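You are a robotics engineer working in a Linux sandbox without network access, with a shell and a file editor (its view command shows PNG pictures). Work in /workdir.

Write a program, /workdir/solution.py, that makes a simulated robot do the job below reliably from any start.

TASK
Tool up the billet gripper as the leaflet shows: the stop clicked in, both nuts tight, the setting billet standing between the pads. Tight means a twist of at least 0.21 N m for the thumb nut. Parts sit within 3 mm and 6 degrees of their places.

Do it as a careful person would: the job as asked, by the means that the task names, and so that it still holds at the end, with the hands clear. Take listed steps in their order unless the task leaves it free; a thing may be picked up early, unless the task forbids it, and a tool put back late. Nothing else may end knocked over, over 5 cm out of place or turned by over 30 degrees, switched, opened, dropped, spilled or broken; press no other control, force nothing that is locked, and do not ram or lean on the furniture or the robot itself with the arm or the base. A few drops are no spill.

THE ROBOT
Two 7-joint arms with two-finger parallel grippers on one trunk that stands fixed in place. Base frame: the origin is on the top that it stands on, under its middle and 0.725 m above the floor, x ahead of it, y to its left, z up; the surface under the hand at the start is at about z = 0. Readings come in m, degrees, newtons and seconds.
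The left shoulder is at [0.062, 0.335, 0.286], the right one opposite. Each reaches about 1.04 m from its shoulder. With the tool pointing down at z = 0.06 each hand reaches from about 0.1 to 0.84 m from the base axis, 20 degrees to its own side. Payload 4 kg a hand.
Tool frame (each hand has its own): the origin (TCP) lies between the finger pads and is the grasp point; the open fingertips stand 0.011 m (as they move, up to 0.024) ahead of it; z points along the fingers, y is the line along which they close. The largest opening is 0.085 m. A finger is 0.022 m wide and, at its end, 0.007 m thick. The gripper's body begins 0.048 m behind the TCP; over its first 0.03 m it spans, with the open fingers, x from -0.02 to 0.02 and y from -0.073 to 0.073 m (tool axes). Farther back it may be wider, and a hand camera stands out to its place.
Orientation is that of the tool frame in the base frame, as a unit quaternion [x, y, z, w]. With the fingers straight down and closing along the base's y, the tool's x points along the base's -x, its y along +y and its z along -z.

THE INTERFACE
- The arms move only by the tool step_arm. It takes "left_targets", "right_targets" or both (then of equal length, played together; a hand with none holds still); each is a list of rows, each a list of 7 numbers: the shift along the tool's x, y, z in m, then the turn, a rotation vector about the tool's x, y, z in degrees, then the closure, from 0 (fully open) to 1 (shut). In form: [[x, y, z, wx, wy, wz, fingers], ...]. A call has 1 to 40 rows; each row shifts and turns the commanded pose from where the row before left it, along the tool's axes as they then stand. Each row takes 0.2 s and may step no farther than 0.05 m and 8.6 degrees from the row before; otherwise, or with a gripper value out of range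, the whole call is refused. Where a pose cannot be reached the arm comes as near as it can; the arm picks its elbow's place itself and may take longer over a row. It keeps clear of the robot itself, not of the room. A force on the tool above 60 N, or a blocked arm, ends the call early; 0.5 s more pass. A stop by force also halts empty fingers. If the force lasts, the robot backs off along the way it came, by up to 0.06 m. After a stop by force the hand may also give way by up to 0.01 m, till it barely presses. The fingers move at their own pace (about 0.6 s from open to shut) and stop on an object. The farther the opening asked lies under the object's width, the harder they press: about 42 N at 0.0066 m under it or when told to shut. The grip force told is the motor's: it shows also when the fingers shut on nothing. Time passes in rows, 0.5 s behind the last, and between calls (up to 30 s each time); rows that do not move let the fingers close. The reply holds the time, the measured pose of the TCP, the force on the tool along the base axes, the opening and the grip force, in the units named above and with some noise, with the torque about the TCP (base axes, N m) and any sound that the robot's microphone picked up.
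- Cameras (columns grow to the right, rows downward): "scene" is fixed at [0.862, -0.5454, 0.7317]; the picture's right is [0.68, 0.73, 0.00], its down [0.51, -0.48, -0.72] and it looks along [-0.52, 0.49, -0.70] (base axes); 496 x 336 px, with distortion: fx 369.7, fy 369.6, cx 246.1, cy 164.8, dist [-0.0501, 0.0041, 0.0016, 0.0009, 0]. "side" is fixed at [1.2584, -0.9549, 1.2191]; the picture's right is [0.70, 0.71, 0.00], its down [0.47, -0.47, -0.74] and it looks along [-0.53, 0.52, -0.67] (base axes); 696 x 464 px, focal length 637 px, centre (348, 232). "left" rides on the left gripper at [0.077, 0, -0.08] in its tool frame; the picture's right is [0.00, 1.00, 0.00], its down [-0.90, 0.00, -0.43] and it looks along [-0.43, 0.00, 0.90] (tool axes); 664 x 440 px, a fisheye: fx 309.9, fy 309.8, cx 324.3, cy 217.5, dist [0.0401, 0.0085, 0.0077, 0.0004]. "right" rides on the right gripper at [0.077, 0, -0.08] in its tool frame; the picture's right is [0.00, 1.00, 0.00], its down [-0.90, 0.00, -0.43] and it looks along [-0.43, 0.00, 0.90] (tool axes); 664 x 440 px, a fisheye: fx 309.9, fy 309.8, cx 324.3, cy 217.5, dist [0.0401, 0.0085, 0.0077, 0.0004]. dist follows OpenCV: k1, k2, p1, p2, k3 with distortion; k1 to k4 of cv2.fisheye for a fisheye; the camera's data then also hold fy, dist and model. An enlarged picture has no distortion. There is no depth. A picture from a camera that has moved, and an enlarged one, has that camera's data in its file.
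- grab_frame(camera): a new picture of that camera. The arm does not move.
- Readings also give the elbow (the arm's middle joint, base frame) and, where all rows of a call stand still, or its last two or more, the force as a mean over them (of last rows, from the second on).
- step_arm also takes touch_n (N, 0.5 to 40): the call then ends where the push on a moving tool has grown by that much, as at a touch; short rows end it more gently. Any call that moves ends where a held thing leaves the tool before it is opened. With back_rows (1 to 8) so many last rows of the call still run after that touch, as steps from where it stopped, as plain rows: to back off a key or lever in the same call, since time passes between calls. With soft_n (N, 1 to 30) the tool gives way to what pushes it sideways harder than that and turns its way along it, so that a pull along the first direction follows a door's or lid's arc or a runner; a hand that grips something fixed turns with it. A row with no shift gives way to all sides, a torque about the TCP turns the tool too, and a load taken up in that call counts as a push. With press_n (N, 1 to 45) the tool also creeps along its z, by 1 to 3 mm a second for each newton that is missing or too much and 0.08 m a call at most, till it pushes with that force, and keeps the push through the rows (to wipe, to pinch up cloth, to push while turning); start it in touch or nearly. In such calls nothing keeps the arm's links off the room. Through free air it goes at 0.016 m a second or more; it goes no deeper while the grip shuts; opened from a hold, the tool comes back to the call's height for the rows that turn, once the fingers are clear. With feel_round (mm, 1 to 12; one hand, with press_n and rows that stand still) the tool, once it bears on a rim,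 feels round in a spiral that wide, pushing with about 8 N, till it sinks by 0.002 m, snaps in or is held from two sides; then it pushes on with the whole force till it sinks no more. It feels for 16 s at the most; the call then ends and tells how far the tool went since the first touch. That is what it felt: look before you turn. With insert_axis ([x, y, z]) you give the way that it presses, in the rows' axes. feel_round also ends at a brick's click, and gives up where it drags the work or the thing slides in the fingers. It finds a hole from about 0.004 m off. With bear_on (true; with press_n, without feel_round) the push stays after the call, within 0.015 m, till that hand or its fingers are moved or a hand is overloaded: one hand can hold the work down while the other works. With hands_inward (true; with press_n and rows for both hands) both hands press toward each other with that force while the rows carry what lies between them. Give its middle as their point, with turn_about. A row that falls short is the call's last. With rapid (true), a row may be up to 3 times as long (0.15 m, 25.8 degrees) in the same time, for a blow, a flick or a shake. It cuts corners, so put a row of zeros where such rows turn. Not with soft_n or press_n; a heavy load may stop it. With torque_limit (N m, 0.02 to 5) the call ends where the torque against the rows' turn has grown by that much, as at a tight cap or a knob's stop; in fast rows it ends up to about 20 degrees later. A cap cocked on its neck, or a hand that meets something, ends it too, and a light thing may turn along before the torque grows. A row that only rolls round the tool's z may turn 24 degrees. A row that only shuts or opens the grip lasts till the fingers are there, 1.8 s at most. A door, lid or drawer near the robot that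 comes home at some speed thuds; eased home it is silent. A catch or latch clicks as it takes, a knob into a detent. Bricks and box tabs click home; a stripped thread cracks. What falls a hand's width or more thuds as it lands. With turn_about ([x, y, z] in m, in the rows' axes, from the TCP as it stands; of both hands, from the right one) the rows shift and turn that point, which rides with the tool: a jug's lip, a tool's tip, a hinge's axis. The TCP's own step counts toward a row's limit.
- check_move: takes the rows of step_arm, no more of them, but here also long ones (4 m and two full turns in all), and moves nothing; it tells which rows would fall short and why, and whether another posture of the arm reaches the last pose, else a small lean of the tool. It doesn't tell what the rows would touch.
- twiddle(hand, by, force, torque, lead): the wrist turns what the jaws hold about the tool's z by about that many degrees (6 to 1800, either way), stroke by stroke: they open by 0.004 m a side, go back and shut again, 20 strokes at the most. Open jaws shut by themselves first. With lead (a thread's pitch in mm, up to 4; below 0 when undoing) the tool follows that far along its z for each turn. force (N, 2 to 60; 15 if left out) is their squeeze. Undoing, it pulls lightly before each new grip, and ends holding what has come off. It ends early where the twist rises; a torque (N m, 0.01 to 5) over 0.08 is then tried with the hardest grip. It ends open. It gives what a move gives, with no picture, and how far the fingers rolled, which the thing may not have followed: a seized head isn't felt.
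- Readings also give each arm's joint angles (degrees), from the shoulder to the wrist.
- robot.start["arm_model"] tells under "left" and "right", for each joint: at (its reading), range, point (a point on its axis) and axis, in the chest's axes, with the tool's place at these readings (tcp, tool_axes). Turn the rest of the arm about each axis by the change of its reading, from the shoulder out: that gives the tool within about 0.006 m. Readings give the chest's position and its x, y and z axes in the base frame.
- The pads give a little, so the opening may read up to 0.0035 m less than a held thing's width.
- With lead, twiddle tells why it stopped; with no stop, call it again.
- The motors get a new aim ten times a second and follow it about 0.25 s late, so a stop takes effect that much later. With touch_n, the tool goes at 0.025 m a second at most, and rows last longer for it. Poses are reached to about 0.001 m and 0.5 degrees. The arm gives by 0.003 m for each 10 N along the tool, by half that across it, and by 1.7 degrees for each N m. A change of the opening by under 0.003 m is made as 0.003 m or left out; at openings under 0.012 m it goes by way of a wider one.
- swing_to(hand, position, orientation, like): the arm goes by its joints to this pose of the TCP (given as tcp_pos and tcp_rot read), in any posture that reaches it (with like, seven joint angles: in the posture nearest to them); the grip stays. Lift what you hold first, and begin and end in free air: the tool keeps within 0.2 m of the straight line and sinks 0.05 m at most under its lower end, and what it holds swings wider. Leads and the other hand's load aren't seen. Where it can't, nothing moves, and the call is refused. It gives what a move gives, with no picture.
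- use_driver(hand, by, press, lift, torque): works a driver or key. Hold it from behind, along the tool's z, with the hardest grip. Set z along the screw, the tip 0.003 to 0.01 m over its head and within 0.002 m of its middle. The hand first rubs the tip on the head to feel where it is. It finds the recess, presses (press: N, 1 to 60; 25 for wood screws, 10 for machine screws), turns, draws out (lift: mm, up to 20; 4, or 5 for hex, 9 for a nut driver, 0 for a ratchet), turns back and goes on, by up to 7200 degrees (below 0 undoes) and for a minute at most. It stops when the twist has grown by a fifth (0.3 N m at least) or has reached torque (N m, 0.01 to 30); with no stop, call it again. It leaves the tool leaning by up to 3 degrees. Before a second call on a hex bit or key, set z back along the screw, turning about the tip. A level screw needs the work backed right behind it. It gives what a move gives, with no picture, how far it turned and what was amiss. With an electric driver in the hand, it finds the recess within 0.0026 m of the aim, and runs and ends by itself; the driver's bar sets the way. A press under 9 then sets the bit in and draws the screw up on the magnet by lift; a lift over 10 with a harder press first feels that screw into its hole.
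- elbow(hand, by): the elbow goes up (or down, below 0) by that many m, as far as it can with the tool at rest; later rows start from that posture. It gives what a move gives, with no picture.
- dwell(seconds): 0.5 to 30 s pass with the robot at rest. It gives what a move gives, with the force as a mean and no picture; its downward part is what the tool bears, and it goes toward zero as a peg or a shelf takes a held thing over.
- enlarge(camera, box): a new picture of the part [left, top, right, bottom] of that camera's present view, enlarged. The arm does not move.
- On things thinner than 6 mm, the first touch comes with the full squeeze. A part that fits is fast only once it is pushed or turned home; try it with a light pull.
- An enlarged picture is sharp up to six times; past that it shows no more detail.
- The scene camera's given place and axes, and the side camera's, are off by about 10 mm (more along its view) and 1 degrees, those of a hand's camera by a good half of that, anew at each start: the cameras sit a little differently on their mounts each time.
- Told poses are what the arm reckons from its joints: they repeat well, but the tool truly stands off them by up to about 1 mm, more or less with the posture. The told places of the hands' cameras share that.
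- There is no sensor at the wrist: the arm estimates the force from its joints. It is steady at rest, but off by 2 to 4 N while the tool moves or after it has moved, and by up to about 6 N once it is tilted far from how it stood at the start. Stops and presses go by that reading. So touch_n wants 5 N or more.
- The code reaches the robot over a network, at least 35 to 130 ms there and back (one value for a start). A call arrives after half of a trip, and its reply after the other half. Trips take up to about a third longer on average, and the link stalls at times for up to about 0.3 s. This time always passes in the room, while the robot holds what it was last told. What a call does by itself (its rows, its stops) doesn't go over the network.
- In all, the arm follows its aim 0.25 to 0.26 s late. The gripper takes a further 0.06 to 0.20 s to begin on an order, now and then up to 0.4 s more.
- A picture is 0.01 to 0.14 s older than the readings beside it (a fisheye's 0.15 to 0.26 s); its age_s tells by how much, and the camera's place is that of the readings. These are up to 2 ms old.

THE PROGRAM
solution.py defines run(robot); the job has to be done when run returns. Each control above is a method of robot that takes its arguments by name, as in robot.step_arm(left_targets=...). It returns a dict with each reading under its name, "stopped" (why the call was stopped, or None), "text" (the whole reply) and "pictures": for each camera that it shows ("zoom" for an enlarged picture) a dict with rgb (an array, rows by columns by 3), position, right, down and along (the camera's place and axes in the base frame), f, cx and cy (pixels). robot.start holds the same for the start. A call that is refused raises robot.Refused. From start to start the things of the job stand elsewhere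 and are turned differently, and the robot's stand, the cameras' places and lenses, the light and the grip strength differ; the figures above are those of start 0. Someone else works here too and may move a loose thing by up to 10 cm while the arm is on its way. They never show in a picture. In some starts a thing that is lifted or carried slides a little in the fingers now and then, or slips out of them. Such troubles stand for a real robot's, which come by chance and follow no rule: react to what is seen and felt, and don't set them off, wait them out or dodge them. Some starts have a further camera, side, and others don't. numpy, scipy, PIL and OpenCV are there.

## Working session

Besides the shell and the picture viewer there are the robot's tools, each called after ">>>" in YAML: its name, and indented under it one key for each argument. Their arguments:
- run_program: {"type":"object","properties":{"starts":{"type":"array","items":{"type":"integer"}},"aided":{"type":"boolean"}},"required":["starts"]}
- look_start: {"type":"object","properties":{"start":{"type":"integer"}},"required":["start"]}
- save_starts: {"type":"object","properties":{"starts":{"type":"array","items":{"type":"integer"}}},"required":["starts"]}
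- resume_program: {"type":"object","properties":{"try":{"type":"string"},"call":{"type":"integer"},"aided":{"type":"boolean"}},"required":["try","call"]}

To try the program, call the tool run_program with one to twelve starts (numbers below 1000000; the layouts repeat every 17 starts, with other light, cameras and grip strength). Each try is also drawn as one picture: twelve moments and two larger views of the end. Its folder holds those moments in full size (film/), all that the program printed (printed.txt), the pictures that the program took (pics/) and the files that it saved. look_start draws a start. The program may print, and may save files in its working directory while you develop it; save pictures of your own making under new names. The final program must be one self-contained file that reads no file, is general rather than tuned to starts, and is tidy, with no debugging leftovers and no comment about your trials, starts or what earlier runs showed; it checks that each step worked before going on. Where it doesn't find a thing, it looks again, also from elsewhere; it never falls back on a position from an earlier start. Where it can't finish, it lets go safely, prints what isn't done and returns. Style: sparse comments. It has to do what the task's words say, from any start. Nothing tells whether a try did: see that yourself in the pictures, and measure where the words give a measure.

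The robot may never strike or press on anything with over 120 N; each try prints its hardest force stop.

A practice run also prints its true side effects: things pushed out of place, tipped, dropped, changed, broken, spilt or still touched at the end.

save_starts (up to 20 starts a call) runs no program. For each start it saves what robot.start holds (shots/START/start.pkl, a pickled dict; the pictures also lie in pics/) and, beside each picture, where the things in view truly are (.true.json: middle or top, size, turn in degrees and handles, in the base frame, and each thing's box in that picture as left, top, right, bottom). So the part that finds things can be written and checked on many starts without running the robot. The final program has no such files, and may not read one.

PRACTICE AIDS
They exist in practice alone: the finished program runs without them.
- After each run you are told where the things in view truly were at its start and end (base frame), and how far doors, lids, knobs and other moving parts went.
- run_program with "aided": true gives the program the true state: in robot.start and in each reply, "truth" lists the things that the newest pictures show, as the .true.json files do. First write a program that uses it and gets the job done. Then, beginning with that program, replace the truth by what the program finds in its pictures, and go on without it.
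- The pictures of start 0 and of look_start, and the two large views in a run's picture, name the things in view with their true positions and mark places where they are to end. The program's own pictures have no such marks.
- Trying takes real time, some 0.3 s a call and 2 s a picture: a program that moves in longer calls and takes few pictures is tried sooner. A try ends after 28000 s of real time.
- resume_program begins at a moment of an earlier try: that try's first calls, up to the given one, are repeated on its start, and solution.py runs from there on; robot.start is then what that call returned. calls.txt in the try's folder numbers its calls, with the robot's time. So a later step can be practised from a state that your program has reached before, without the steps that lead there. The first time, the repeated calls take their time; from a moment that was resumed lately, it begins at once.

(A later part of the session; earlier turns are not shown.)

```bash
cd /workdir && cat src/d_arm.py src/e_grips.py; cat dev/dbg.py dev/drops.py dev/quick.py
```

```text
# ---------------------------------------------------------------- the arms

class Setback(Exception):
    """A step has not worked."""


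UPPER_ARM, FOREARM, HAND = 0.4208, 0.3143, 0.3095
JOINT_LOW = np.array([-175, -126, -175, 12, -170, 8, -171])
JOINT_HIGH = np.array([175, 126, 175, 145, 170, 117, 171])
SWIVELS = np.array([0, -15, 15, -30, 30, -50, 50])


def rotations(axes, *angles):
    return Rotation.from_euler(axes, np.column_stack(angles)).as_matrix()


def pointing_down(x, y, z, yaw):
    return pose((x, y, z)) @ turn('z', yaw) @ turn('y', 180)


def rows_between(start, target, step, closure):
    distance, angle = apart(start, target)
    count = int(np.clip(np.ceil(max(distance / step, angle / 4)), 1, 40))
    shift, twist = np.split(offset(start, target) / count, 2)
    rows, R = [], start[:3, :3]
    for _ in range(count):
        rows.append(np.r_[shift @ R, twist @ R / DEG, closure].tolist())
        R = Rotation.from_rotvec(twist).as_matrix() @ R
    return rows


class Arm:
    def __init__(self, robot, side):
        self.robot, self.side, self.sign = robot, side, 1 if side == 'left' else -1
        self.base = np.array([0.06, 0.33 * self.sign, 0.2858])
        self.senses = np.array([-self.sign, 1, self.sign, 1, self.sign, 1, self.sign])
        self.closure, self.heard = 0.0, ''
        self.read(robot.start)

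    def read(self, reply):
        position, rotation, joints, self.width = (
            reply[f'{self.side}_{name}'] for name in ('tcp_pos', 'tcp_rot', 'joint angles', 'gripper_width'))
        self.T, self.joints = pose(position, Rotation.from_quat(rotation).as_matrix()), np.array(joints)
        self.heard += str(reply.get('heard') or '')
        log_reply(self, reply)  #dbg
        return reply

    def forward(self, joints):
        """Points along the links, and the tool's pose, for each row of joint angles."""
        a = (np.atleast_2d(joints) * self.senses * DEG).T
        upper = rotations('ZYZ', *a[:3])
        lower = upper @ rotations('Y', a[3])
        tool = lower @ rotations('ZYZ', a[4], a[5], a[6] + np.pi)
        shoulder = self.base + self.sign * 0.0118 * rotations('Z', a[0])[..., 1]
        elbow = shoulder + upper @ [0, -0.0064 * self.sign, UPPER_ARM]
        wrist = elbow + lower @ [0, -0.0064 * self.sign, FOREARM]
        links = np.concatenate([np.linspace(shoulder, elbow, 8)[3:], np.linspace(elbow, wrist, 6)[1:]])
        return links.swapaxes(0, 1), [pose(p + HAND * R[:, 2], R) for p, R in zip(wrist, tool)]

    def inverse(self, T):
        """Joint angles for a pose, one row for each swivel of the elbow; a straight elbow if it is too far."""
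        lateral = np.zeros((len(SWIVELS), 3))
        for _ in range(3):
            reach = T[:3, 3] - HAND * T[:3, 2] - self.base - lateral
            length, along = norm(reach, axis=1, keepdims=True), unit(reach)
            level = unit(np.cross(UP, along))
            outward = np.cos(SWIVELS * DEG)[:, None] * np.cross(along, level) + np.sin(SWIVELS * DEG)[:, None] * level
            cosine = np.clip((UPPER_ARM ** 2 + length ** 2 - FOREARM ** 2) / (2 * UPPER_ARM * length), -1, 1)
            upper, hinge = cosine * along + np.sqrt(1 - cosine ** 2) * outward, np.cross(outward, along)
            lean = np.where((upper * along)[:, :2].sum(1) < 0, -1, 1)
            pan, lift = np.arctan2(lean * upper[:, 1], lean * upper[:, 0]), lean * np.arccos(np.clip(upper[:, 2], -1, 1))
            shoulder = rotations('ZY', pan, lift)
            lateral = self.sign * (0.0118 * shoulder[..., 1] - 0.0128 * hinge)
        roll = np.arctan2(-(hinge * shoulder[..., 0]).sum(1), (hinge * shoulder[..., 1]).sum(1))
        bend = np.arccos(np.clip((length[:, 0] ** 2 - UPPER_ARM ** 2 - FOREARM ** 2) / (2 * UPPER_ARM * FOREARM), -1, 1))
        M = (shoulder @ rotations('ZY', roll, bend)).swapaxes(1, 2) @ (T @ turn('z', 180))[:3, :3]
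        wrist = np.arctan2(M[:, 1, 2], M[:, 0, 2]), np.arccos(np.clip(M[:, 2, 2], -1, 1)), np.arctan2(M[:, 2, 1], -M[:, 2, 0])
        return np.column_stack([pan, lift, roll, bend, *wrist]) * self.senses / DEG

    def step(self, rows, **options):
        return self.read(self.robot.step_arm(**{f'{self.side}_targets': rows}, **options))['stopped']

    def move(self, target, speed=0.12, **options):
        """Goes straight to a pose. Returns why it stopped short, or None."""
        return self.step(rows_between(self.T, target, 0.2 * speed, self.closure), **options)

    def stay(self, count=1, **options):
        return self.step([[0.0] * 6 + [self.closure]] * count, **options)

    def set_opening(self, width):
        self.closure = float(np.clip(1 - width / 0.085, 0, 1))
        self.stay()

    def rest(self):
        self.read(self.robot.dwell(seconds=0.5))

    def swing(self, T, joints, halvings=3):
        try:
            reply = self.robot.swing_to(hand=self.side, position=T[:3, 3].tolist(), like=joints.tolist(),
                                        orientation=Rotation.from_matrix(T[:3, :3]).as_quat().tolist())
        except self.robot.Refused as refusal:
            log('swing refused', refusal, self.joints, joints)  #dbg
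            if not halvings:
                raise Setback(f'the arm would not swing: {refusal}')
            middle = (self.joints + joints) / 2
            self.swing(self.forward(middle)[1][0], middle, halvings - 1)
            self.swing(T, joints, halvings - 1)
        else:
            if self.read(reply)['stopped']:
                raise Setback(f"a swing was stopped: {reply['stopped']}")


@dataclass(eq=False)
class Hand:
    """The gripper at some opening, with what it carries and what it may come near."""
    width: float
    load: tuple = None
    ignores: tuple = ()

    def solids(self, T):
        own = [(jaws_shape(round(self.width / MM)), T), (WRIST, T)]
        return own + [(self.load[0], T @ self.load[1])] if self.load else own


def slab(x0, y0, z1):
    return Shape([box(x0, 3000, y0, 3000, -500, z1)], spacing=10.0)


WALLS = (slab(0, -3000, 3000), slab(-3000, 0, 3000))
LINK_RADIUS, MARGIN = 0.055, 0.022


class Pilot:
    """Chooses postures and ways for an arm that keep clear of the room and of the other arm."""

    def __init__(self, arm, other, bench):
        self.arm, self.other, self.bench = arm, other, bench

    def obstacles(self, ignores=()):
        solids = self.bench.solids(*ignores) + Hand(self.other.width).solids(self.other.T)
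        if self.bench.wall:
            axis, place = self.bench.wall
            solids.append((WALLS[axis], pose(np.eye(3)[axis] * (place - 0.02))))
        return solids

    def hand_gap(self, hand, T):
        return min(shape.gap(S, *obstacle) for obstacle in self.obstacles(hand.ignores) for shape, S in hand.solids(T))

    @staticmethod
    def height(hand, T):
        return min(apply(S, shape.corners)[:, 2].min() for shape, S in hand.solids(T))

    def link_gaps(self, joints):
        links = self.arm.forward(joints)[0]
        flat = links.reshape(-1, 3)
        gaps = [shape.distance(apply(inv(T), flat)) for shape, T in self.obstacles(self.bench.parts)]
        gaps.append(norm(flat[:, None] - self.other.forward(self.other.joints)[0], axis=2).min(1) - LINK_RADIUS)
        return np.min(gaps + [flat[:, 2] - 0.08], axis=0).reshape(len(links), -1).min(1) - LINK_RADIUS

    def posture(self, *poses):
        """Joint angles at poses that are joined by straight moves, and how awkward they are."""
        joints = np.array([self.arm.inverse(T) for T in poses])
        margin = np.minimum(joints - JOINT_LOW, JOINT_HIGH - joints).min((0, 2))
        fit = (margin > 3) & (np.abs(joints - joints[0]).max((0, 2)) < 70)
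        if not fit.any():
            return None, np.inf
        gaps = self.link_gaps(joints.reshape(-1, 7)).reshape(len(poses), -1).min(0)
        cost = np.where(fit & (gaps > 0.02), np.abs(SWIVELS) / 30 + ramp(margin, 15, 3) + 2 * ramp(gaps, 0.06, 0.02), np.inf)
        return joints[:, cost.argmin()] if cost.min() < np.inf else None, cost.min()

    def raised(self, joints, height):
        """A posture like the given one with the tool higher up, and drawn in if it has to be."""
        T = self.arm.forward(joints)[1][0]
        for inward in (0, 0.1, 0.2, 0.3, -0.2) if height > T[2, 3] + 0.02 else ():
            options = self.arm.inverse(shifted(T, np.r_[inward * (self.arm.base - T[:3, 3])[:2], height - T[2, 3]]))
            options[:, 6] = np.clip(joints[6] + (options[:, 6] - joints[6] + 180) % 360 - 180, -170, 170)
            options = options[((options > JOINT_LOW + 2) & (options < JOINT_HIGH - 2)).all(1)]
            if len(options):
                return options[np.abs(options - joints).sum(1).argmin()]
        return None

    def clearance(self, joints, hand):
        T = self.arm.forward(joints)[1][0]
        return min(self.link_gaps(joints)[0], self.hand_gap(hand, T), self.height(hand, T))

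    def connect(self, nodes, hand, margin):
        """The vias of the shortest free way from the first node to the second; a load is carried low."""
        heights = np.array([T[2, 3] for T in self.arm.forward(nodes)[1]])
        cost = 15 + norm((nodes[:, None] - nodes) * [1, 2, 1, 2, 1, 1, 0.3], axis=2)
        cost += 800 * np.maximum(heights - heights[:2].max(), 0) * bool(hand.load)
        room = np.array([self.clearance(joints, hand) for joints in nodes])
        needed = np.r_[np.minimum(margin, 0.8 * room[:2] - (MARGIN - margin)), np.full(len(nodes) - 2, margin)]
        cost[:, 2:][:, room[2:] < margin] = np.inf

        @lru_cache(maxsize=None)
        def free(a, b):
            count = 3 + int(np.abs((nodes[b] - nodes[a]) / [3, 3, 3, 3, 5, 5, 12]).max())
            between = np.linspace(nodes[a], nodes[b], count)[1:-1]
            return all(self.clearance(q, hand) >= min(needed[[a, b]]) for i in (1, 0, 2) for q in between[i::3])

        while (before := dijkstra(cost, indices=0, return_predecessors=True)[1])[1] >= 0:
            path = [1]
            while path[0]:
                path.insert(0, before[path[0]])
            blocked = next((leg for leg in zip(path, path[1:]) if not free(*leg)), None)
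            if blocked is None:
                log('route', len(nodes), margin, heights[path].round(2), nodes[1].round())  #dbg
                return nodes[path[1:-1]]
            cost[blocked] = np.inf
        return None

    def route(self, goal, hand):
        """Postures on the way to a goal between which the arm can swing freely."""
        ends = [self.arm.joints, goal]
        over = [self.raised(joints, z) for joints in ends + [sum(ends) / 2] for z in (0.13, 0.16, 0.19, 0.23, 0.28, 0.35, 0.42)]
        nodes = np.array(ends + [joints for joints in over if joints is not None])
        scatter = np.random.default_rng(0).normal(size=(80, 7)) * [15, 10, 15, 10, 20, 15, 30]
        more = np.vstack([nodes, np.clip(np.resize(nodes, scatter.shape) + scatter, JOINT_LOW + 3, JOINT_HIGH - 3)])
        for choice, margin in ((nodes, MARGIN), (nodes, MARGIN - 6 * MM), (more, MARGIN - 6 * MM), (more, MARGIN - 12 * MM)):
            vias = self.connect(choice, hand, margin)
            if vias is not None:
                return vias
        raise Setback('there is no free way for the arm')

    def travel(self, T, joints=None, hand=None):
        if joints is None:
            found = self.posture(T)[0]
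            if found is None:
                raise Setback('a pose is out of reach')
            joints = found[0]
        for via in self.route(joints, hand or Hand(self.arm.width)):
            self.arm.swing(self.arm.forward(via)[1][0], via)
        self.arm.swing(T, joints)


# ---------------------------------------------------------------- choosing grips

PLAY = 11 * MM    # by how much the jaws open beyond a part


@dataclass(eq=False)
class Grip:
    tool: np.ndarray      # in the part's frame
    middle: np.ndarray
    width: float
    cost: float

    @property
    def opening(self):
        return min(self.width + PLAY, 0.085)


@dataclass(eq=False)
class Approach:
    """The tool's pose at a part, and the poses in free air from which it goes there straight, empty and loaded."""
    part: np.ndarray
    tool: np.ndarray
    empty: np.ndarray
    loaded: np.ndarray
    joints: np.ndarray    # at these three poses
    grip: Grip
    cost: float


@lru_cache(maxsize=None)
def grips_for(kind, purpose):
    grips = []
    rolls, shifts = (0, 180) if kind.period == 360 else (0,), (0, 6, -6) if purpose == MAKESHIFT else (0,)
    for (rank, (middle, axis, width, depth, use)), roll, shift in product(enumerate(kind.holds), rolls, shifts):
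        middle, y, z = np.array(middle) * MM, np.array(axis), np.array(X) if axis == Z else -UP
        for lean in range(-180, 180, 15) if kind.period or axis != Z else (0,):
            tool = pose(middle, np.c_[np.cross(y, z), y, z]) @ turn('y', lean) @ turn('z', roll)
            tool = tool @ pose((shift * MM, 0, depth * MM - fingertip(width * MM)))
            grip = Grip(tool, middle, width * MM, use + 0.1 * rank + 0.3 * abs(shift))
            if max(use, MOVING * (abs(lean) > 30)) <= purpose and all(
                    shape.gap(T, kind.shape, np.eye(4)) > 2 * MM for shape, T in Hand(grip.opening).solids(tool)):
                grips.append(grip)
    return grips


def lean_of(tool):
    return np.arccos(np.clip(-tool[2, 2], -1, 1)) / DEG


def cheapest(approaches):
    return min(filter(None, approaches), key=lambda a: a.cost, default=None)


def above_support(grip, kind, part, clearance):
    """The grip, raised until the hand clears what the part lies on at this pose. None if it then misses the part."""
    tool = part @ grip.tool
    if lean_of(tool) > 62:
        return None
    support = apply(part, kind.shape.corners)[:, 2].min()
    lift = max(0, support + clearance - min(Pilot.height(Hand(width), tool) for width in (grip.width, grip.opening)))
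    tool = shifted(tool, UP * lift)
    x, _, z = apply(inv(tool), apply(part, grip.middle) + UP * min(lift, 3 * MM))
    if abs(x) < 11 * MM and z < fingertip(grip.width):
        return replace(grip, tool=inv(part) @ tool, cost=grip.cost + 100 * lift)
    return None


class Planner:
    """Finds a grip with which a part can be mounted, or else set down so that it then can be."""

    def __init__(self, pilot, part, seat):
        self.pilot, self.bench, self.part, self.kind, self.seat = pilot, pilot.bench, part, part.kind, seat
        self.mountings = {}

    def hands(self, grip):
        return Hand(grip.opening, None, (self.part,)), Hand(grip.width, (self.kind.bulk, inv(grip.tool)), (self.part,))

    def at_seat(self, grip):
        key = grip.tool.round(4).tobytes()
        if key not in self.mountings:
            self.mountings[key] = cheapest(self._at_seat(grip))
        return self.mountings[key]

    def _at_seat(self, grip):
        target, (empty, loaded) = self.seat.target(self.bench.body), self.hands(grip)
        for part, side in product([target @ twin for twin in self.kind.twins() if twin[2, 2] > 0], SIDES):
            tool = shifted(part, UP * self.seat.proud) @ grip.tool
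            beside = shifted(part @ grip.tool, UP * (self.seat.entry + 0.035) + side * 0.05 * tool[:3, 1])
            away = tool @ pose(-UP * 0.07)
            joints, cost = self.pilot.posture(tool, away, beside)
            if joints is not None:
                low, high = self.pilot.hand_gap(empty, tool), self.pilot.hand_gap(loaded, beside)
                cost += 3 * ramp(high, 0.025, 0.005) + 3 * ramp(low, 0.003, 0) + abs(joints[0, 6]) / 150
                if low > 0 and high > 5 * MM:
                    yield Approach(part, tool, away, beside, joints, grip, cost)

    def way_out(self, hand, tool, direction, least):
        """The first pose in free air along a line from the tool's, and the gaps on the way."""
        gaps = []
        for distance in np.arange(0, 0.2, 0.015):
            T = shifted(tool, direction * distance)
            gaps.append(self.pilot.hand_gap(hand, T))
            if distance >= least and gaps[-1] > 0.02 or hand.load is None and gaps[-1] < 0:
                break
        return T, gaps

    def at_part(self, part, grip):
        tool, (empty, loaded) = part @ grip.tool, self.hands(grip)
        if self.pilot.posture(tool)[0] is None:
            return None
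        away, gaps = self.way_out(empty, tool, -tool[:3, 2], 0.07)
        if min(gaps) < 1.5 * MM:
            return None
        lifted, room = self.way_out(loaded, tool, UP, 0.04)
        joints, cost = self.pilot.posture(tool, away, lifted)
        cost += grip.cost + (lean_of(tool) / 25) ** 2 + 4 * ramp(min(gaps), 0.012, 0) ** 2 + 5 * (min(room) < 0)
        return None if joints is None else Approach(part, tool, away, lifted, joints, grip, cost + abs(joints[0, 6]) / 200)

    def picks(self, T, purpose):
        found = []
        for twin, grip in product(self.kind.twins(), grips_for(self.kind, purpose)):
            fitted = above_support(grip, self.kind, T @ twin, 2.5 * MM)
            pick = fitted and self.at_part(T @ twin, fitted)
            if pick:
                pick.cost += 3 * sum(within(pick.tool, failed, 20, 25) for failed in self.part.failed)
                found.append(pick)
        return sorted(found, key=lambda pick: pick.cost)

    def direct(self, T):
        best = None
        for pick in self.picks(T, MOUNTING):
            if best is None or pick.cost + 0.5 < best.cost:
                mounting = self.at_seat(pick.grip)
                best = cheapest([best, mounting and replace(pick, cost=pick.cost + mounting.cost)])
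        return best

    @cached_property
    def free_spots(self):
        grid = plane_grid((0.55, 0), 0.36, 0.02, 0)
        low, high = (np.min([shape.distance(apply(inv(T), grid.reshape(-1, 3) + UP * z))
                             for shape, T in self.pilot.obstacles((self.part,))], axis=0).reshape(grid.shape[:2]) for z in (0.01, 0.25))
        reach = norm((grid - self.pilot.arm.base)[..., :2], axis=2)
        merit = np.minimum(low, 0.1) + np.minimum(high, 0.15) - 0.3 * np.maximum(np.abs(reach - 0.48) - 0.08, 0)
        merit -= 0.05 * norm(grid - self.part.centre, axis=2) + ~self.bench.on_top(grid, 0.12)
        return [grid[row, column] for _, row, column in peaks(merit, 3, 4)]

    def put_downs(self, grip, regrips):
        rests = [self.kind.rest(i) for i, down in enumerate(self.kind.downs) if down[1] == regrips]
        for spot, rest in product(self.free_spots, rests):
            fitted = above_support(grip, self.kind, rest, 0.5 * MM)
            puts = [self.at_part(pose(spot) @ turn('z', yaw) @ rest, fitted) for yaw in range(0, 360, 30) if fitted]
            yield from sorted(filter(None, puts), key=lambda put: put.cost)

    def transfers(self, picks, regrips):
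        """The cheapest pick and put-down for each of some resting poses, cheapest first."""
        options = ((self.at_part(pick.part, put.grip), put) for pick in picks for put in islice(self.put_downs(pick.grip, regrips), 12))
        best = {}
        for pick, put in sorted(islice(filter(all, options), 60), key=lambda option: option[0].cost + option[1].cost):
            best.setdefault(put.part.tobytes(), (pick, put))
        return best.values()

    def plan(self, T, detour=True):
        """The pick, and the put-down that has to follow it or None. None if there is no way."""
        regrips = self.kind.regrips(T)
        direct = self.direct(T)
        if direct and (regrips == 0 or direct.cost < 8):
            return direct, None
        for purpose, goals in [(MOVING, regrips + detour)] + [(MAKESHIFT, 3)] * (detour and not direct):
            picks = self.picks(T, purpose) if goals else []
            for goal in range(goals):
                for pick, put in self.transfers(picks, goal):
                    if self.plan(put.part, False):
                        return pick, put
        return direct and (direct, None)

import time, pickle
np.set_printoptions(precision=2, suppress=True, linewidth=220)
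LOG = {'file': 'log.txt', 'clock': 0}
def log(*a):
    a = [round(float(x), 3) if isinstance(x, (float, np.floating)) else x for x in a]
    if LOG['file'] is None: print(*a, flush=True)
    elif LOG['file']:
        with open(LOG['file'], 'a') as f: print('[%.0f c%d v%d]' % (LOG['clock'], LOG['calls'], LOG['views']), *a, file=f)
def draw(view, items):
    im = view.picture['rgb'].copy()
    for shape, T in items:
        P = apply(T, shape.points[shape.edges_seen(apply(inv(T), view.eye))])
        for u in view.project(P[view.sees(P)]): cv2.circle(im, (int(u[0]*16), int(u[1]*16)), 8, (255, 0, 0), -1, cv2.LINE_AA, 4)
    return im
def yawof(T): return float(np.degrees(np.arctan2(T[1, 0], T[0, 0])))
def fmt(T): return 'None' if T is None else '%s yaw %.1f tilt %.1f' % ((T[:3, 3]/MM).round(1), yawof(T), np.degrees(np.arccos(np.clip(T[2, 2], -1, 1))))
def fo(v): return (v/spread(1, 1)).round(2)
LOG.update(calls=0, views=0)
def log_reply(arm, rep):
    LOG['clock'] = rep['clock']
    extra = [l for l in rep['text'].split('\n') if not l.startswith(('clock', 'left_', 'right_', 'chest', 'right joints', 'left joints'))]
    s = arm.side
    if LOG['file']:
        with open('moves.txt', 'a') as f:
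            print(LOG['calls'], rep['clock'], LOG.get('last'), s[0], fmt(arm.T), 'F', rep[s+'_wrist_force'], 'Mz', rep[s+'_ft_torque'][2], 'w', rep[s+'_gripper_width'], rep[s+'_gripper_force'], arm.joints.round(), extra, file=f)
    if extra and LOG['calls'] and not all('changed by as much' in l for l in extra): log('   reply', LOG.get('last'), extra)
def state_of(job):
    b = job.bench
    return dict(T=[t.T for t in [b.body, b.leaflet, b.tray] + b.parts], mounted=[p.mounted for p in b.parts], low=b.low, high=b.high, wall=b.wall,
                mount=job.lens.mount, tint=job.lens.tint, seats=[(s.part and b.parts.index(s.part), s.done) for s in job.seats],
                load=job.load and b.parts.index(job.load), held=job.held, grip=job.grip and dict(vars(job.grip)))
def set_state(job, d):
    b = job.bench
    for t, T in zip([b.body, b.leaflet, b.tray] + b.parts, d['T']): t.T = T
    for p, m in zip(b.parts, d['mounted']): p.mounted = m
    b.low, b.high, b.wall, job.lens.mount, job.lens.tint = d['low'], d['high'], d['wall'], d['mount'], d['tint']
    for s, (i, done) in zip(job.seats, d['seats']): s.part, s.done = None if i is None else b.parts[i], done
    job.load, job.held, job.grip = None if d['load'] is None else b.parts[d['load']], d['held'], d['grip'] and Grip(**d['grip'])
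def log_view(job, picture):
    LOG['views'] += 1
    with open('views.pkl', 'ab') as f:
        pickle.dump(dict(n=LOG['views'], call=LOG['calls'], clock=LOG['clock'], picture={k: v for k, v in picture.items() if k != 'rgb'}, T=job.arm.T, joints=job.arm.joints, idle=job.idle.joints, width=job.arm.width, state=state_of(job), truth=LOG.get('truth')), f)
def log_state(job, seat):
    log('=== STEP', seat.kind.name, 'call', LOG['calls'], 'view', LOG['views'])
    with open('states.pkl', 'ab') as f: pickle.dump((LOG['calls'], state_of(job)), f)
def restore(job):
    if 'state' in LOG: set_state(job, pickle.loads(LOG['state'])); job.survey = lambda: None
class watched:
    def __init__(self, robot): self._r = robot
    def __getattr__(self, name):
        v = getattr(self._r, name)
        if name in ('start', 'Refused'): return v
        def call(**k):
            LOG['calls'] += 1
            LOG['last'] = name + ''.join(' %s=%s' % (a, b) for a, b in k.items() if isinstance(b, (int, float)))
            rep = v(**k)
            if rep.get('truth'): LOG['truth'] = rep['truth']['things'] if isinstance(rep['truth'], dict) else rep['truth']
            return rep
        return call
_search = Job.search
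def _search2(job):
    lost = job.bench.missing(); _search(job)
    for p in lost: log('FOUND', p.kind.name, fmt(p.T), 'centre', None if p.T is None else p.centre / MM, 'truth', [(t.get('centre'), t.get('tilt')) for t in LOG.get('truth') or [] if t.get('name') == p.kind.name])
Job.search = _search2
def _force_drops(weights=(.45, .3, .15, .1), chance=1.0):
    S = dict(mode=None, seen=[])
    def drop(job, moving):
        arm, rng = job.arm, S['rng']
        log('FORCED DROP', S['mode'], job.load.kind.name, fmt(arm.T)); S['mode'] = None
        c = 1 - (job.grip.width + 0.008) / 0.085
        if moving:
            arm.step([[0, 0, -0.003, *(rng.normal(size=2) * 2.5).clip(-5, 5).tolist(), 0, 1]] * 4)
            d = (unit(rng.normal(size=2)) * 0.006).tolist()
            arm.step([[*d, 0, 0, 0, 0, c]] * 3)
        else: arm.set_opening(job.grip.width + 0.008)
        arm.set_opening(0)
        job.check_load()
    insert, swing, measure, bring = Job.insert, Arm.swing, Job.measure_load, Job.bring_load
    def insert2(job, seat):
        rng = S.setdefault('rng', np.random.default_rng(int(job.robot.start['pictures']['right']['rgb'].sum())))
        S['job'] = job
        if seat not in S['seen']:
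            S['seen'].append(seat); S['mode'] = rng.choice(['swing', 'beside', 'above', 'entry'], p=weights) if rng.uniform() < chance else None
        insert(job, seat)
    def swing2(arm, T, joints, halvings=3):
        if S['mode'] == 'swing' and np.abs(joints - arm.joints)[:4].max() > 12 or S['mode'] == 'swing' and S['rng'].uniform() < .3:
            q = arm.joints + (joints - arm.joints) * S['rng'].uniform(0.2, 1)
            swing(arm, arm.forward(q)[1][0], q); drop(S['job'], True)
        swing(arm, T, joints, halvings)
    def measure2(job, view):
        if S['mode'] in ('swing', 'beside'): drop(job, False)
        measure(job, view)
    def bring2(job, *a, **k):
        if S['mode'] == 'above': drop(job, False)
        r = bring(job, *a, **k)
        if S['mode'] == 'entry': drop(job, False)
        return r
    Job.insert, Arm.swing, Job.measure_load, Job.bring_load = insert2, swing2, measure2, bring2
_force_drops()
Job.tighten = lambda self, seat, height: None
```

```bash
cd /workdir && ls runs; for r in 010_start10 010_start21 010_start29 011_start34 011_start35 011_start37 012_start36; do echo "== $r"; awk '/STEP setting billet/{f=1} f' runs/$r/log.txt | grep -E "mounted|load|inserted|inspect|brought|SETBACK|body seen" | sed -E 's/ +/ /g' | cut -c1-150 | head -24; done
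```

```text
001_start0
003_start0
004_start1
005_start1
006_start1
007_start1
008_start17
008_start19
008_start21
008_start22
008_start29
008_start33
009_start10
009_start21
009_start29
010_start10
010_start21
010_start29
011_start34
011_start35
011_start37
012_start36
012_start39
012_start45
== 010_start10
[843 c284 v50] load setting billet 0.828 [ 0.09 -0.11 -0.45 -0.21 -0.56 0.16] 0.796 [ 0.18 -0.14 -0.64 -0.2 -0.59 0.16]
[868 c303 v53] load setting billet 0.863 [-0.52 0.03 0.78 -0.14 -0.66 -0.09] 0.913 [-0.65 0.08 1.18 -0.18 -0.54 -0.08]
[868 c303 v53] body seen 0.787 [-0.14 0.17 -0.26 -0. 0. -0. ]
[868 c303 v53] mounted jaw pad 0.897 [ 1.57 0.02 -0.23 -0.02 -0.13 0.39] [26.3 0.5 77.7] yaw 0.5 tilt 2.4
[868 c303 v53] mounted jaw pad 0.995 [-0.05 -0.23 -0.19 0.07 0.05 -0.05] [-25.1 0.8 77.2] yaw -179.7 tilt 0.5
[871 c305 v53] brought [-0.02 0.18 0.02] None
[872 c306 v53] brought [-0.29 0.08 -0.77] None
[873 c307 v53] brought [ 0.58 -0.02 0.92] None
[875 c308 v53] brought [ 0.31 -0.02 -0.57] None
[876 c309 v53] brought [-0.32 0.78 0.22] None
[877 c310 v53] brought [-0.29 -0.52 -0.17] None
[886 c311 v53] brought [ 0.17 -0.1 2.32] stopped in row 39 (right hand): the force on the tool changed by as much as was asked; the commanded pose now
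[887 c313 v54] load setting billet 0.655 [ 0.36 -0.05 0.2 0.17 0.03 -0.14] 0.636 [ 0.3 0.02 0.38 0.14 0.11 -0.09]
[887 c313 v54] inserted 0 [ 0.24 -0.57 0.62 -0.04 -0.17 0.11]
[891 c317 v55] body seen 0.962 [ 0.22 -0.16 0.28 -0. 0. -0. ]
[891 c317 v55] mounted setting billet 0.716 [-0.62 -0.34 -0.19 0.01 -0.01 0.26] [ 1. 1.6 73.3] yaw 0.8 tilt 0.8
[891 c317 v55] inspect setting billet True [-1.02 -1.55 0.31 0.02 0.78 0.77]
== 010_start21
[998 c360 v62] load setting billet 0.444 [ 3.31 0.14 0.07 -0.05 -0.02 0.04] 0.957 [ 1.63 0.63 6. -0.06 -1.06 0.05]
[1035 c381 v65] load setting billet 0.918 [ 0.39 0.61 -0.17 -0.42 0.08 -0.01] 0.914 [ 0.4 0.61 -0.2 -0.42 0.07 -0.02]
[1035 c381 v65] body seen 0.755 [ 0.04 0.03 -0.06 -0. -0. -0. ]
[1035 c381 v65] mounted jaw pad 0.957 [-0.11 -0.08 -0.01 0.06 0.06 0.09] [24.8 -0.8 77.7] yaw 0.1 tilt 0.4
[1035 c381 v65] mounted jaw pad 0.904 [ 0.11 0.07 0.03 0.08 -0.07 -0.24] [-25. 0.2 77.5] yaw 180.0 tilt 1.0
[1038 c383 v65] brought [0.05 0.14 0.15] None
[1039 c384 v65] brought [ 0.05 0.14 -0.55] None
[1048 c385 v65] brought [ 0.45 -0.79 1.95] None
[1049 c387 v66] load setting billet 0.635 [-0.06 0.08 0.08 -0.08 -0.01 -0.06] 0.632 [-0.07 0.08 0.12 -0.08 -0. -0.06]
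[1049 c387 v66] inserted 0 [ 0.7 -0.6 0.37 -0.25 -0.44 0.04]
[1053 c391 v67] body seen 0.954 [ 0.11 0.08 0.17 0. -0. 0. ]
[1053 c391 v67] mounted setting billet 0.776 [ 0.65 -0.68 -0.14 0.04 0.05 0.18] [-1.4 -1.7 73.6] yaw 0.3 tilt 0.9
[1053 c391 v67] inspect setting billet True [ 1.71 -1.39 0.64 -0.76 -0.57 0.28]
== 010_start29
[974 c367 v61] load setting billet 0.912 [ 0.55 0.19 -0.86 -0.06 0.25 0. ] 0.878 [ 0.69 0.23 -1.36 -0.09 0.05 0.08]
[974 c367 v61] body seen 0.669 [-0. 0.08 0.01 -0. -0.01 -0. ]
[974 c367 v61] mounted jaw pad 0.938 [0.06 0.18 0.11 0.05 0.02 0.31] [23.8 -0.4 77.7] yaw -0.3 tilt 1.5
[974 c367 v61] mounted jaw pad 0.752 [-0.09 0.23 -0.34 -0.16 0.12 -0.01] [-23.8 -0.1 77.5] yaw 179.8 tilt 0.3
[977 c369 v61] brought [-0.01 -0.41 -0.3 ] None
[978 c370 v61] brought [ 0.09 -0.41 -0.2 ] None
[979 c371 v61] brought [0.39 0.29 0.3 ] None
[981 c372 v61] brought [-0.41 0.29 -0.1 ] None
[982 c373 v61] brought [-0.09 0.31 0.19] None
[983 c374 v61] brought [-0.01 -0.01 0.3 ] None
[992 c375 v61] brought [-0.08 -1.18 1.19] stopped in row 39 (right hand): the force on the tool changed by as much as was asked; the commanded pose no
[993 c377 v62] load setting billet 0.599 [-2.24 -0.57 -0.13 0.25 -1.65 0.1 ] 0.582 [-2.33 -0.58 0.12 0.22 -1.6 0.11]
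[993 c377 v62] inserted 0 [-0.67 -3.43 -0.13 -1.84 0.34 0.1 ]
[997 c381 v63] body seen 0.938 [-0.12 -0.13 0.18 0. -0. 0. ]
[997 c381 v63] mounted setting billet 0.703 [-0.52 -0.18 0.04 0.03 -0.02 0.01] [-3.7 0.9 73.9] yaw -0.1 tilt 2.5
[997 c381 v63] inspect setting billet True [-0.91 -3.67 0.9 -2.46 0.32 -0.14]
[997 c381 v63] SETBACK the setting billet is not seen in its place
== 011_start34
[904 c315 v58] load setting billet 0.851 [-0.08 -0.32 -0.09 -0.01 -0.01 0.06]
[904 c315 v58] body seen 0.769 [-0.25 -0.27 -0.25 0. 0. -0. ]
[904 c315 v58] mounted jaw pad 0.971 [-0.09 0.03 0.52 -0. -0. -0.1 ]
[904 c315 v58] mounted jaw pad 0.925 [ 0.46 0.41 -0.01 -0.01 0.01 0.24]
[907 c317 v58] brought [ 0.35 -0.35 0.27] False
[909 c318 v58] brought [ 0.35 -0.15 -0.13] False
[910 c319 v58] brought [-0.25 0.45 0.47] False
[911 c320 v58] brought [ 0.65 0.05 -0.83] False
[920 c321 v58] brought [-0.1 -0.3 2.27] True
[921 c323 v59] load setting billet 0.885 [ 0.76 -0.24 -0.04 -0. -0. 0.03]
[921 c323 v59] inserted 0 [ 1.31 -0.01 0.92 0.26 -0.13 -0.11]
[925 c327 v60] body seen 0.901 [ 0.4 -0.05 0.26 -0. 0. 0. ]
[925 c327 v60] mounted setting billet 0.81 [ 0.72 -0.26 0.4 0. -0. -0.28]
[925 c327 v60] inspect setting billet [ 0.34 0.45 0.17 -0.02 0.01 -0.04]
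== 011_start35
[924 c318 v58] load setting billet 0.748 [-0.56 -0.68 -0.92 0. -0.44 -0.04]
[924 c318 v58] body seen 0.843 [-0.68 -0.01 -0.16 0.01 0. -0. ]
[924 c318 v58] mounted jaw pad 0.951 [ 0.48 0.22 0.37 -0. 0.01 0.02]
[924 c318 v58] mounted jaw pad 0.945 [ 0.27 0.23 1.15 -0. -0. 0.11]
[928 c320 v58] brought [-0.14 -0.03 -0.72] False
[929 c321 v58] brought [ 0.42 -0.73 0.69] False
[930 c322 v58] brought [-0.78 0.37 -0.11] False
[931 c323 v58] brought [0.52 0.37 0.19] False
[940 c324 v58] brought [0.6 0.12 1.59] False
[941 c326 v59] load setting billet 0.789 [ 0.06 0.42 -0.38 -0. 0. -0.01]
[941 c326 v59] inserted 0 [ 1.18 0.17 0.57 0.04 -0.12 -0.04]
[944 c330 v60] body seen 0.955 [ 0.21 -0.08 -0.34 -0. 0. -0.01]
[944 c330 v60] mounted setting billet 0.931 [ 1.22 0.99 -0.35 -0. 0. -0. ]
[944 c330 v60] inspect setting billet [ 1.43 1.82 0.07 -0.01 0.01 0.32]
== 011_start37
[950 c337 v65] load setting billet 0.876 [-0.28 -0.08 0.25 -0.02 -0.01 0.13]
[950 c337 v65] body seen 0.841 [-0.13 -0.09 -0.43 0. 0. 0. ]
[950 c337 v65] mounted jaw pad 0.814 [-0.07 0.48 -0.79 -0.02 0.02 -0.15]
[950 c337 v65] mounted jaw pad 0.991 [-0.05 -0.05 0.87 0. -0. -0.29]
[953 c339 v65] brought [0.52 0.18 0.56] False
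[954 c340 v65] brought [-0.08 -0.22 -0.14] False
[963 c341 v65] brought [0.4 0.27 1.76] False
[964 c343 v66] load setting billet 0.808 [ 0.34 0.02 -0.44 -0. -0. 0.01]
[964 c343 v66] inserted 0 [ 0.55 0.02 0.7 0.01 -0.33 0.02]
[969 c347 v67] body seen 0.868 [ 0.12 -0.11 0.02 -0. -0. -0. ]
[969 c347 v67] mounted setting billet 0.839 [ 0.19 -0.2 -0.18 -0. 0. 0. ]
[969 c347 v67] inspect setting billet [ 0.18 0.08 -0.35 -0.01 0. -0.3 ]
== 012_start36
[1006 c514 v98] load setting billet 0.965 [ 0.5 0.15 -0.5 -0. -0.01 0.06]
[1006 c514 v98] body seen 0.849 [ 0.18 0.06 -0.3 0. -0. -0.01]
[1006 c514 v98] mounted jaw pad 0.844 [-0.24 -0.26 -0.66 0.02 0.02 -0.23]
[1006 c514 v98] mounted jaw pad 0.964 [-0.24 0.88 0.68 0. -0. 0.14]
[1010 c516 v98] brought [-0.52 0.22 -0.53] False
[1013 c518 v98] SETBACK the setting billet is not in the jaws
[1018 c524 v99] body seen 0.88 [-0.1 -0.01 0.13 0. 0. -0. ]
[1018 c524 v99] mounted setting billet 0.844 [-0.69 -1.56 -0.23 0. -0. -1.19]
[1018 c524 v99] inspect setting billet [ 0.13 -1.45 -0.35 0. -0. -0.03]
```

```bash
cd /workdir && python3 - <<'E'
import json,glob
for n in range(17):
    seen={}
    for f in glob.glob(f'shots/{n}/pics/*.true.json')+glob.glob(f'shots/{n}/*.true.json'):
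        d=json.load(open(f))
        for t in (d['things'] if isinstance(d,dict) else d):
            c=t.get('centre') or t.get('middle') or t.get('top')
            seen[(t['name'],round(c[0],2),round(c[1],2))]=c
    print(n, ' '.join('%s(%.2f,%.2f)'%(k[0].split()[-1],k[1],k[2]) for k in sorted(seen)))
E
```

```text
0 stop(0.12,-0.15) finger(0.32,-0.14) finger(0.63,-0.02) pad(0.27,-0.04) pad(0.54,-0.06) leaflet(0.50,0.25) billet(0.74,-0.15) nut(0.24,-0.16) nut(0.49,-0.14)
1 stop(0.22,-0.18) finger(0.27,-0.25) finger(0.64,-0.28) pad(0.27,-0.08) pad(0.45,-0.19) leaflet(0.39,0.16) billet(0.66,0.04) nut(0.19,-0.12) nut(0.56,-0.13)
2 flange(0.24,-0.80) stop(0.34,0.27) finger(0.25,-0.10) finger(0.37,-0.21) pad(0.09,0.11) pad(0.12,-0.04) leaflet(0.55,0.08) leaflet(0.56,-0.75) wheel(0.24,-0.80) tray(0.27,-0.50) billet(0.21,-0.23) nut(0.16,-0.15) nut(0.26,0.23)
3 stop(0.24,-0.21) finger(0.58,-0.16) finger(0.69,0.08) pad(0.35,0.00) pad(0.64,-0.23) leaflet(0.48,0.26) billet(0.69,-0.18) nut(0.36,-0.07) nut(0.62,-0.02)
4 stop(0.24,0.27) finger(0.21,0.17) finger(0.28,-0.15) pad(0.09,-0.13) pad(0.09,0.07) leaflet(0.48,-0.05) leaflet(0.51,-0.80) tray(0.22,-0.55) billet(0.27,-0.33) nut(0.00,0.20) nut(0.21,-0.20)
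5 stop(0.18,-0.07) finger(0.25,-0.19) finger(0.82,-0.00) pad(0.53,-0.19) pad(0.64,-0.05) leaflet(0.48,0.13) billet(0.74,-0.16) nut(0.38,-0.07) nut(0.64,-0.12)
6 stop(0.20,-0.17) finger(0.35,0.00) finger(0.58,-0.18) pad(0.36,-0.09) pad(0.66,-0.21) leaflet(0.51,0.27) billet(0.81,-0.05) nut(0.27,-0.18) nut(0.67,-0.05)
7 stop(0.17,-0.12) finger(0.31,0.08) finger(0.46,-0.19) pad(0.32,-0.03) pad(0.58,0.02) leaflet(0.56,0.24) billet(0.79,-0.18) nut(0.31,-0.12) nut(0.72,-0.20)
8 stop(0.30,-0.14) finger(0.18,-0.03) finger(0.54,0.05) pad(0.44,-0.12) pad(0.56,-0.23) leaflet(0.51,0.24) billet(0.72,-0.03) nut(0.38,-0.14) nut(0.72,-0.24)
9 stop(0.25,0.04) finger(0.49,-0.25) finger(0.61,0.01) pad(0.32,-0.06) pad(0.60,-0.16) leaflet(0.43,0.26) billet(0.80,-0.09) nut(0.26,-0.15) nut(0.71,-0.04)
10 stop(0.26,-0.09) finger(0.48,-0.21) finger(0.62,-0.26) pad(0.42,0.02) pad(0.68,-0.04) leaflet(0.47,0.23) billet(0.71,0.02) nut(0.29,-0.01) nut(0.60,-0.15)
11 stop(0.23,-0.18) finger(0.27,0.04) finger(0.43,0.04) pad(0.34,0.03) pad(0.59,0.04) leaflet(0.62,0.24) billet(0.83,-0.03) nut(0.34,-0.16) nut(0.75,-0.11)
12 stop(0.23,0.33) finger(0.31,0.29) finger(0.34,-0.07) pad(0.18,-0.03) pad(0.28,0.22) leaflet(0.56,0.05) tray(0.27,-0.45) billet(0.08,-0.07) nut(0.08,0.24) nut(0.20,-0.17)
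13 stop(0.15,0.03) finger(0.27,-0.15) finger(0.38,0.05) pad(0.24,-0.04) pad(0.47,-0.19) leaflet(0.47,0.25) billet(0.63,-0.04) nut(0.17,-0.11) nut(0.56,0.03)
14 stop(0.11,-0.05) finger(0.31,0.02) finger(0.55,-0.03) pad(0.25,-0.20) pad(0.52,-0.15) leaflet(0.51,0.23) billet(0.62,-0.16) nut(0.20,-0.05) nut(0.67,-0.07)
15 stop(0.10,-0.04) finger(0.47,0.02) finger(0.63,-0.03) pad(0.35,-0.20) pad(0.55,-0.04) leaflet(0.44,0.20) billet(0.73,-0.07) nut(0.17,0.04) nut(0.57,-0.23)
16 stop(0.27,-0.21) finger(0.47,0.05) finger(0.56,0.06) pad(0.36,0.01) pad(0.65,0.00) leaflet(0.49,0.27) billet(0.72,0.03) nut(0.35,-0.07) nut(0.63,-0.20)
```

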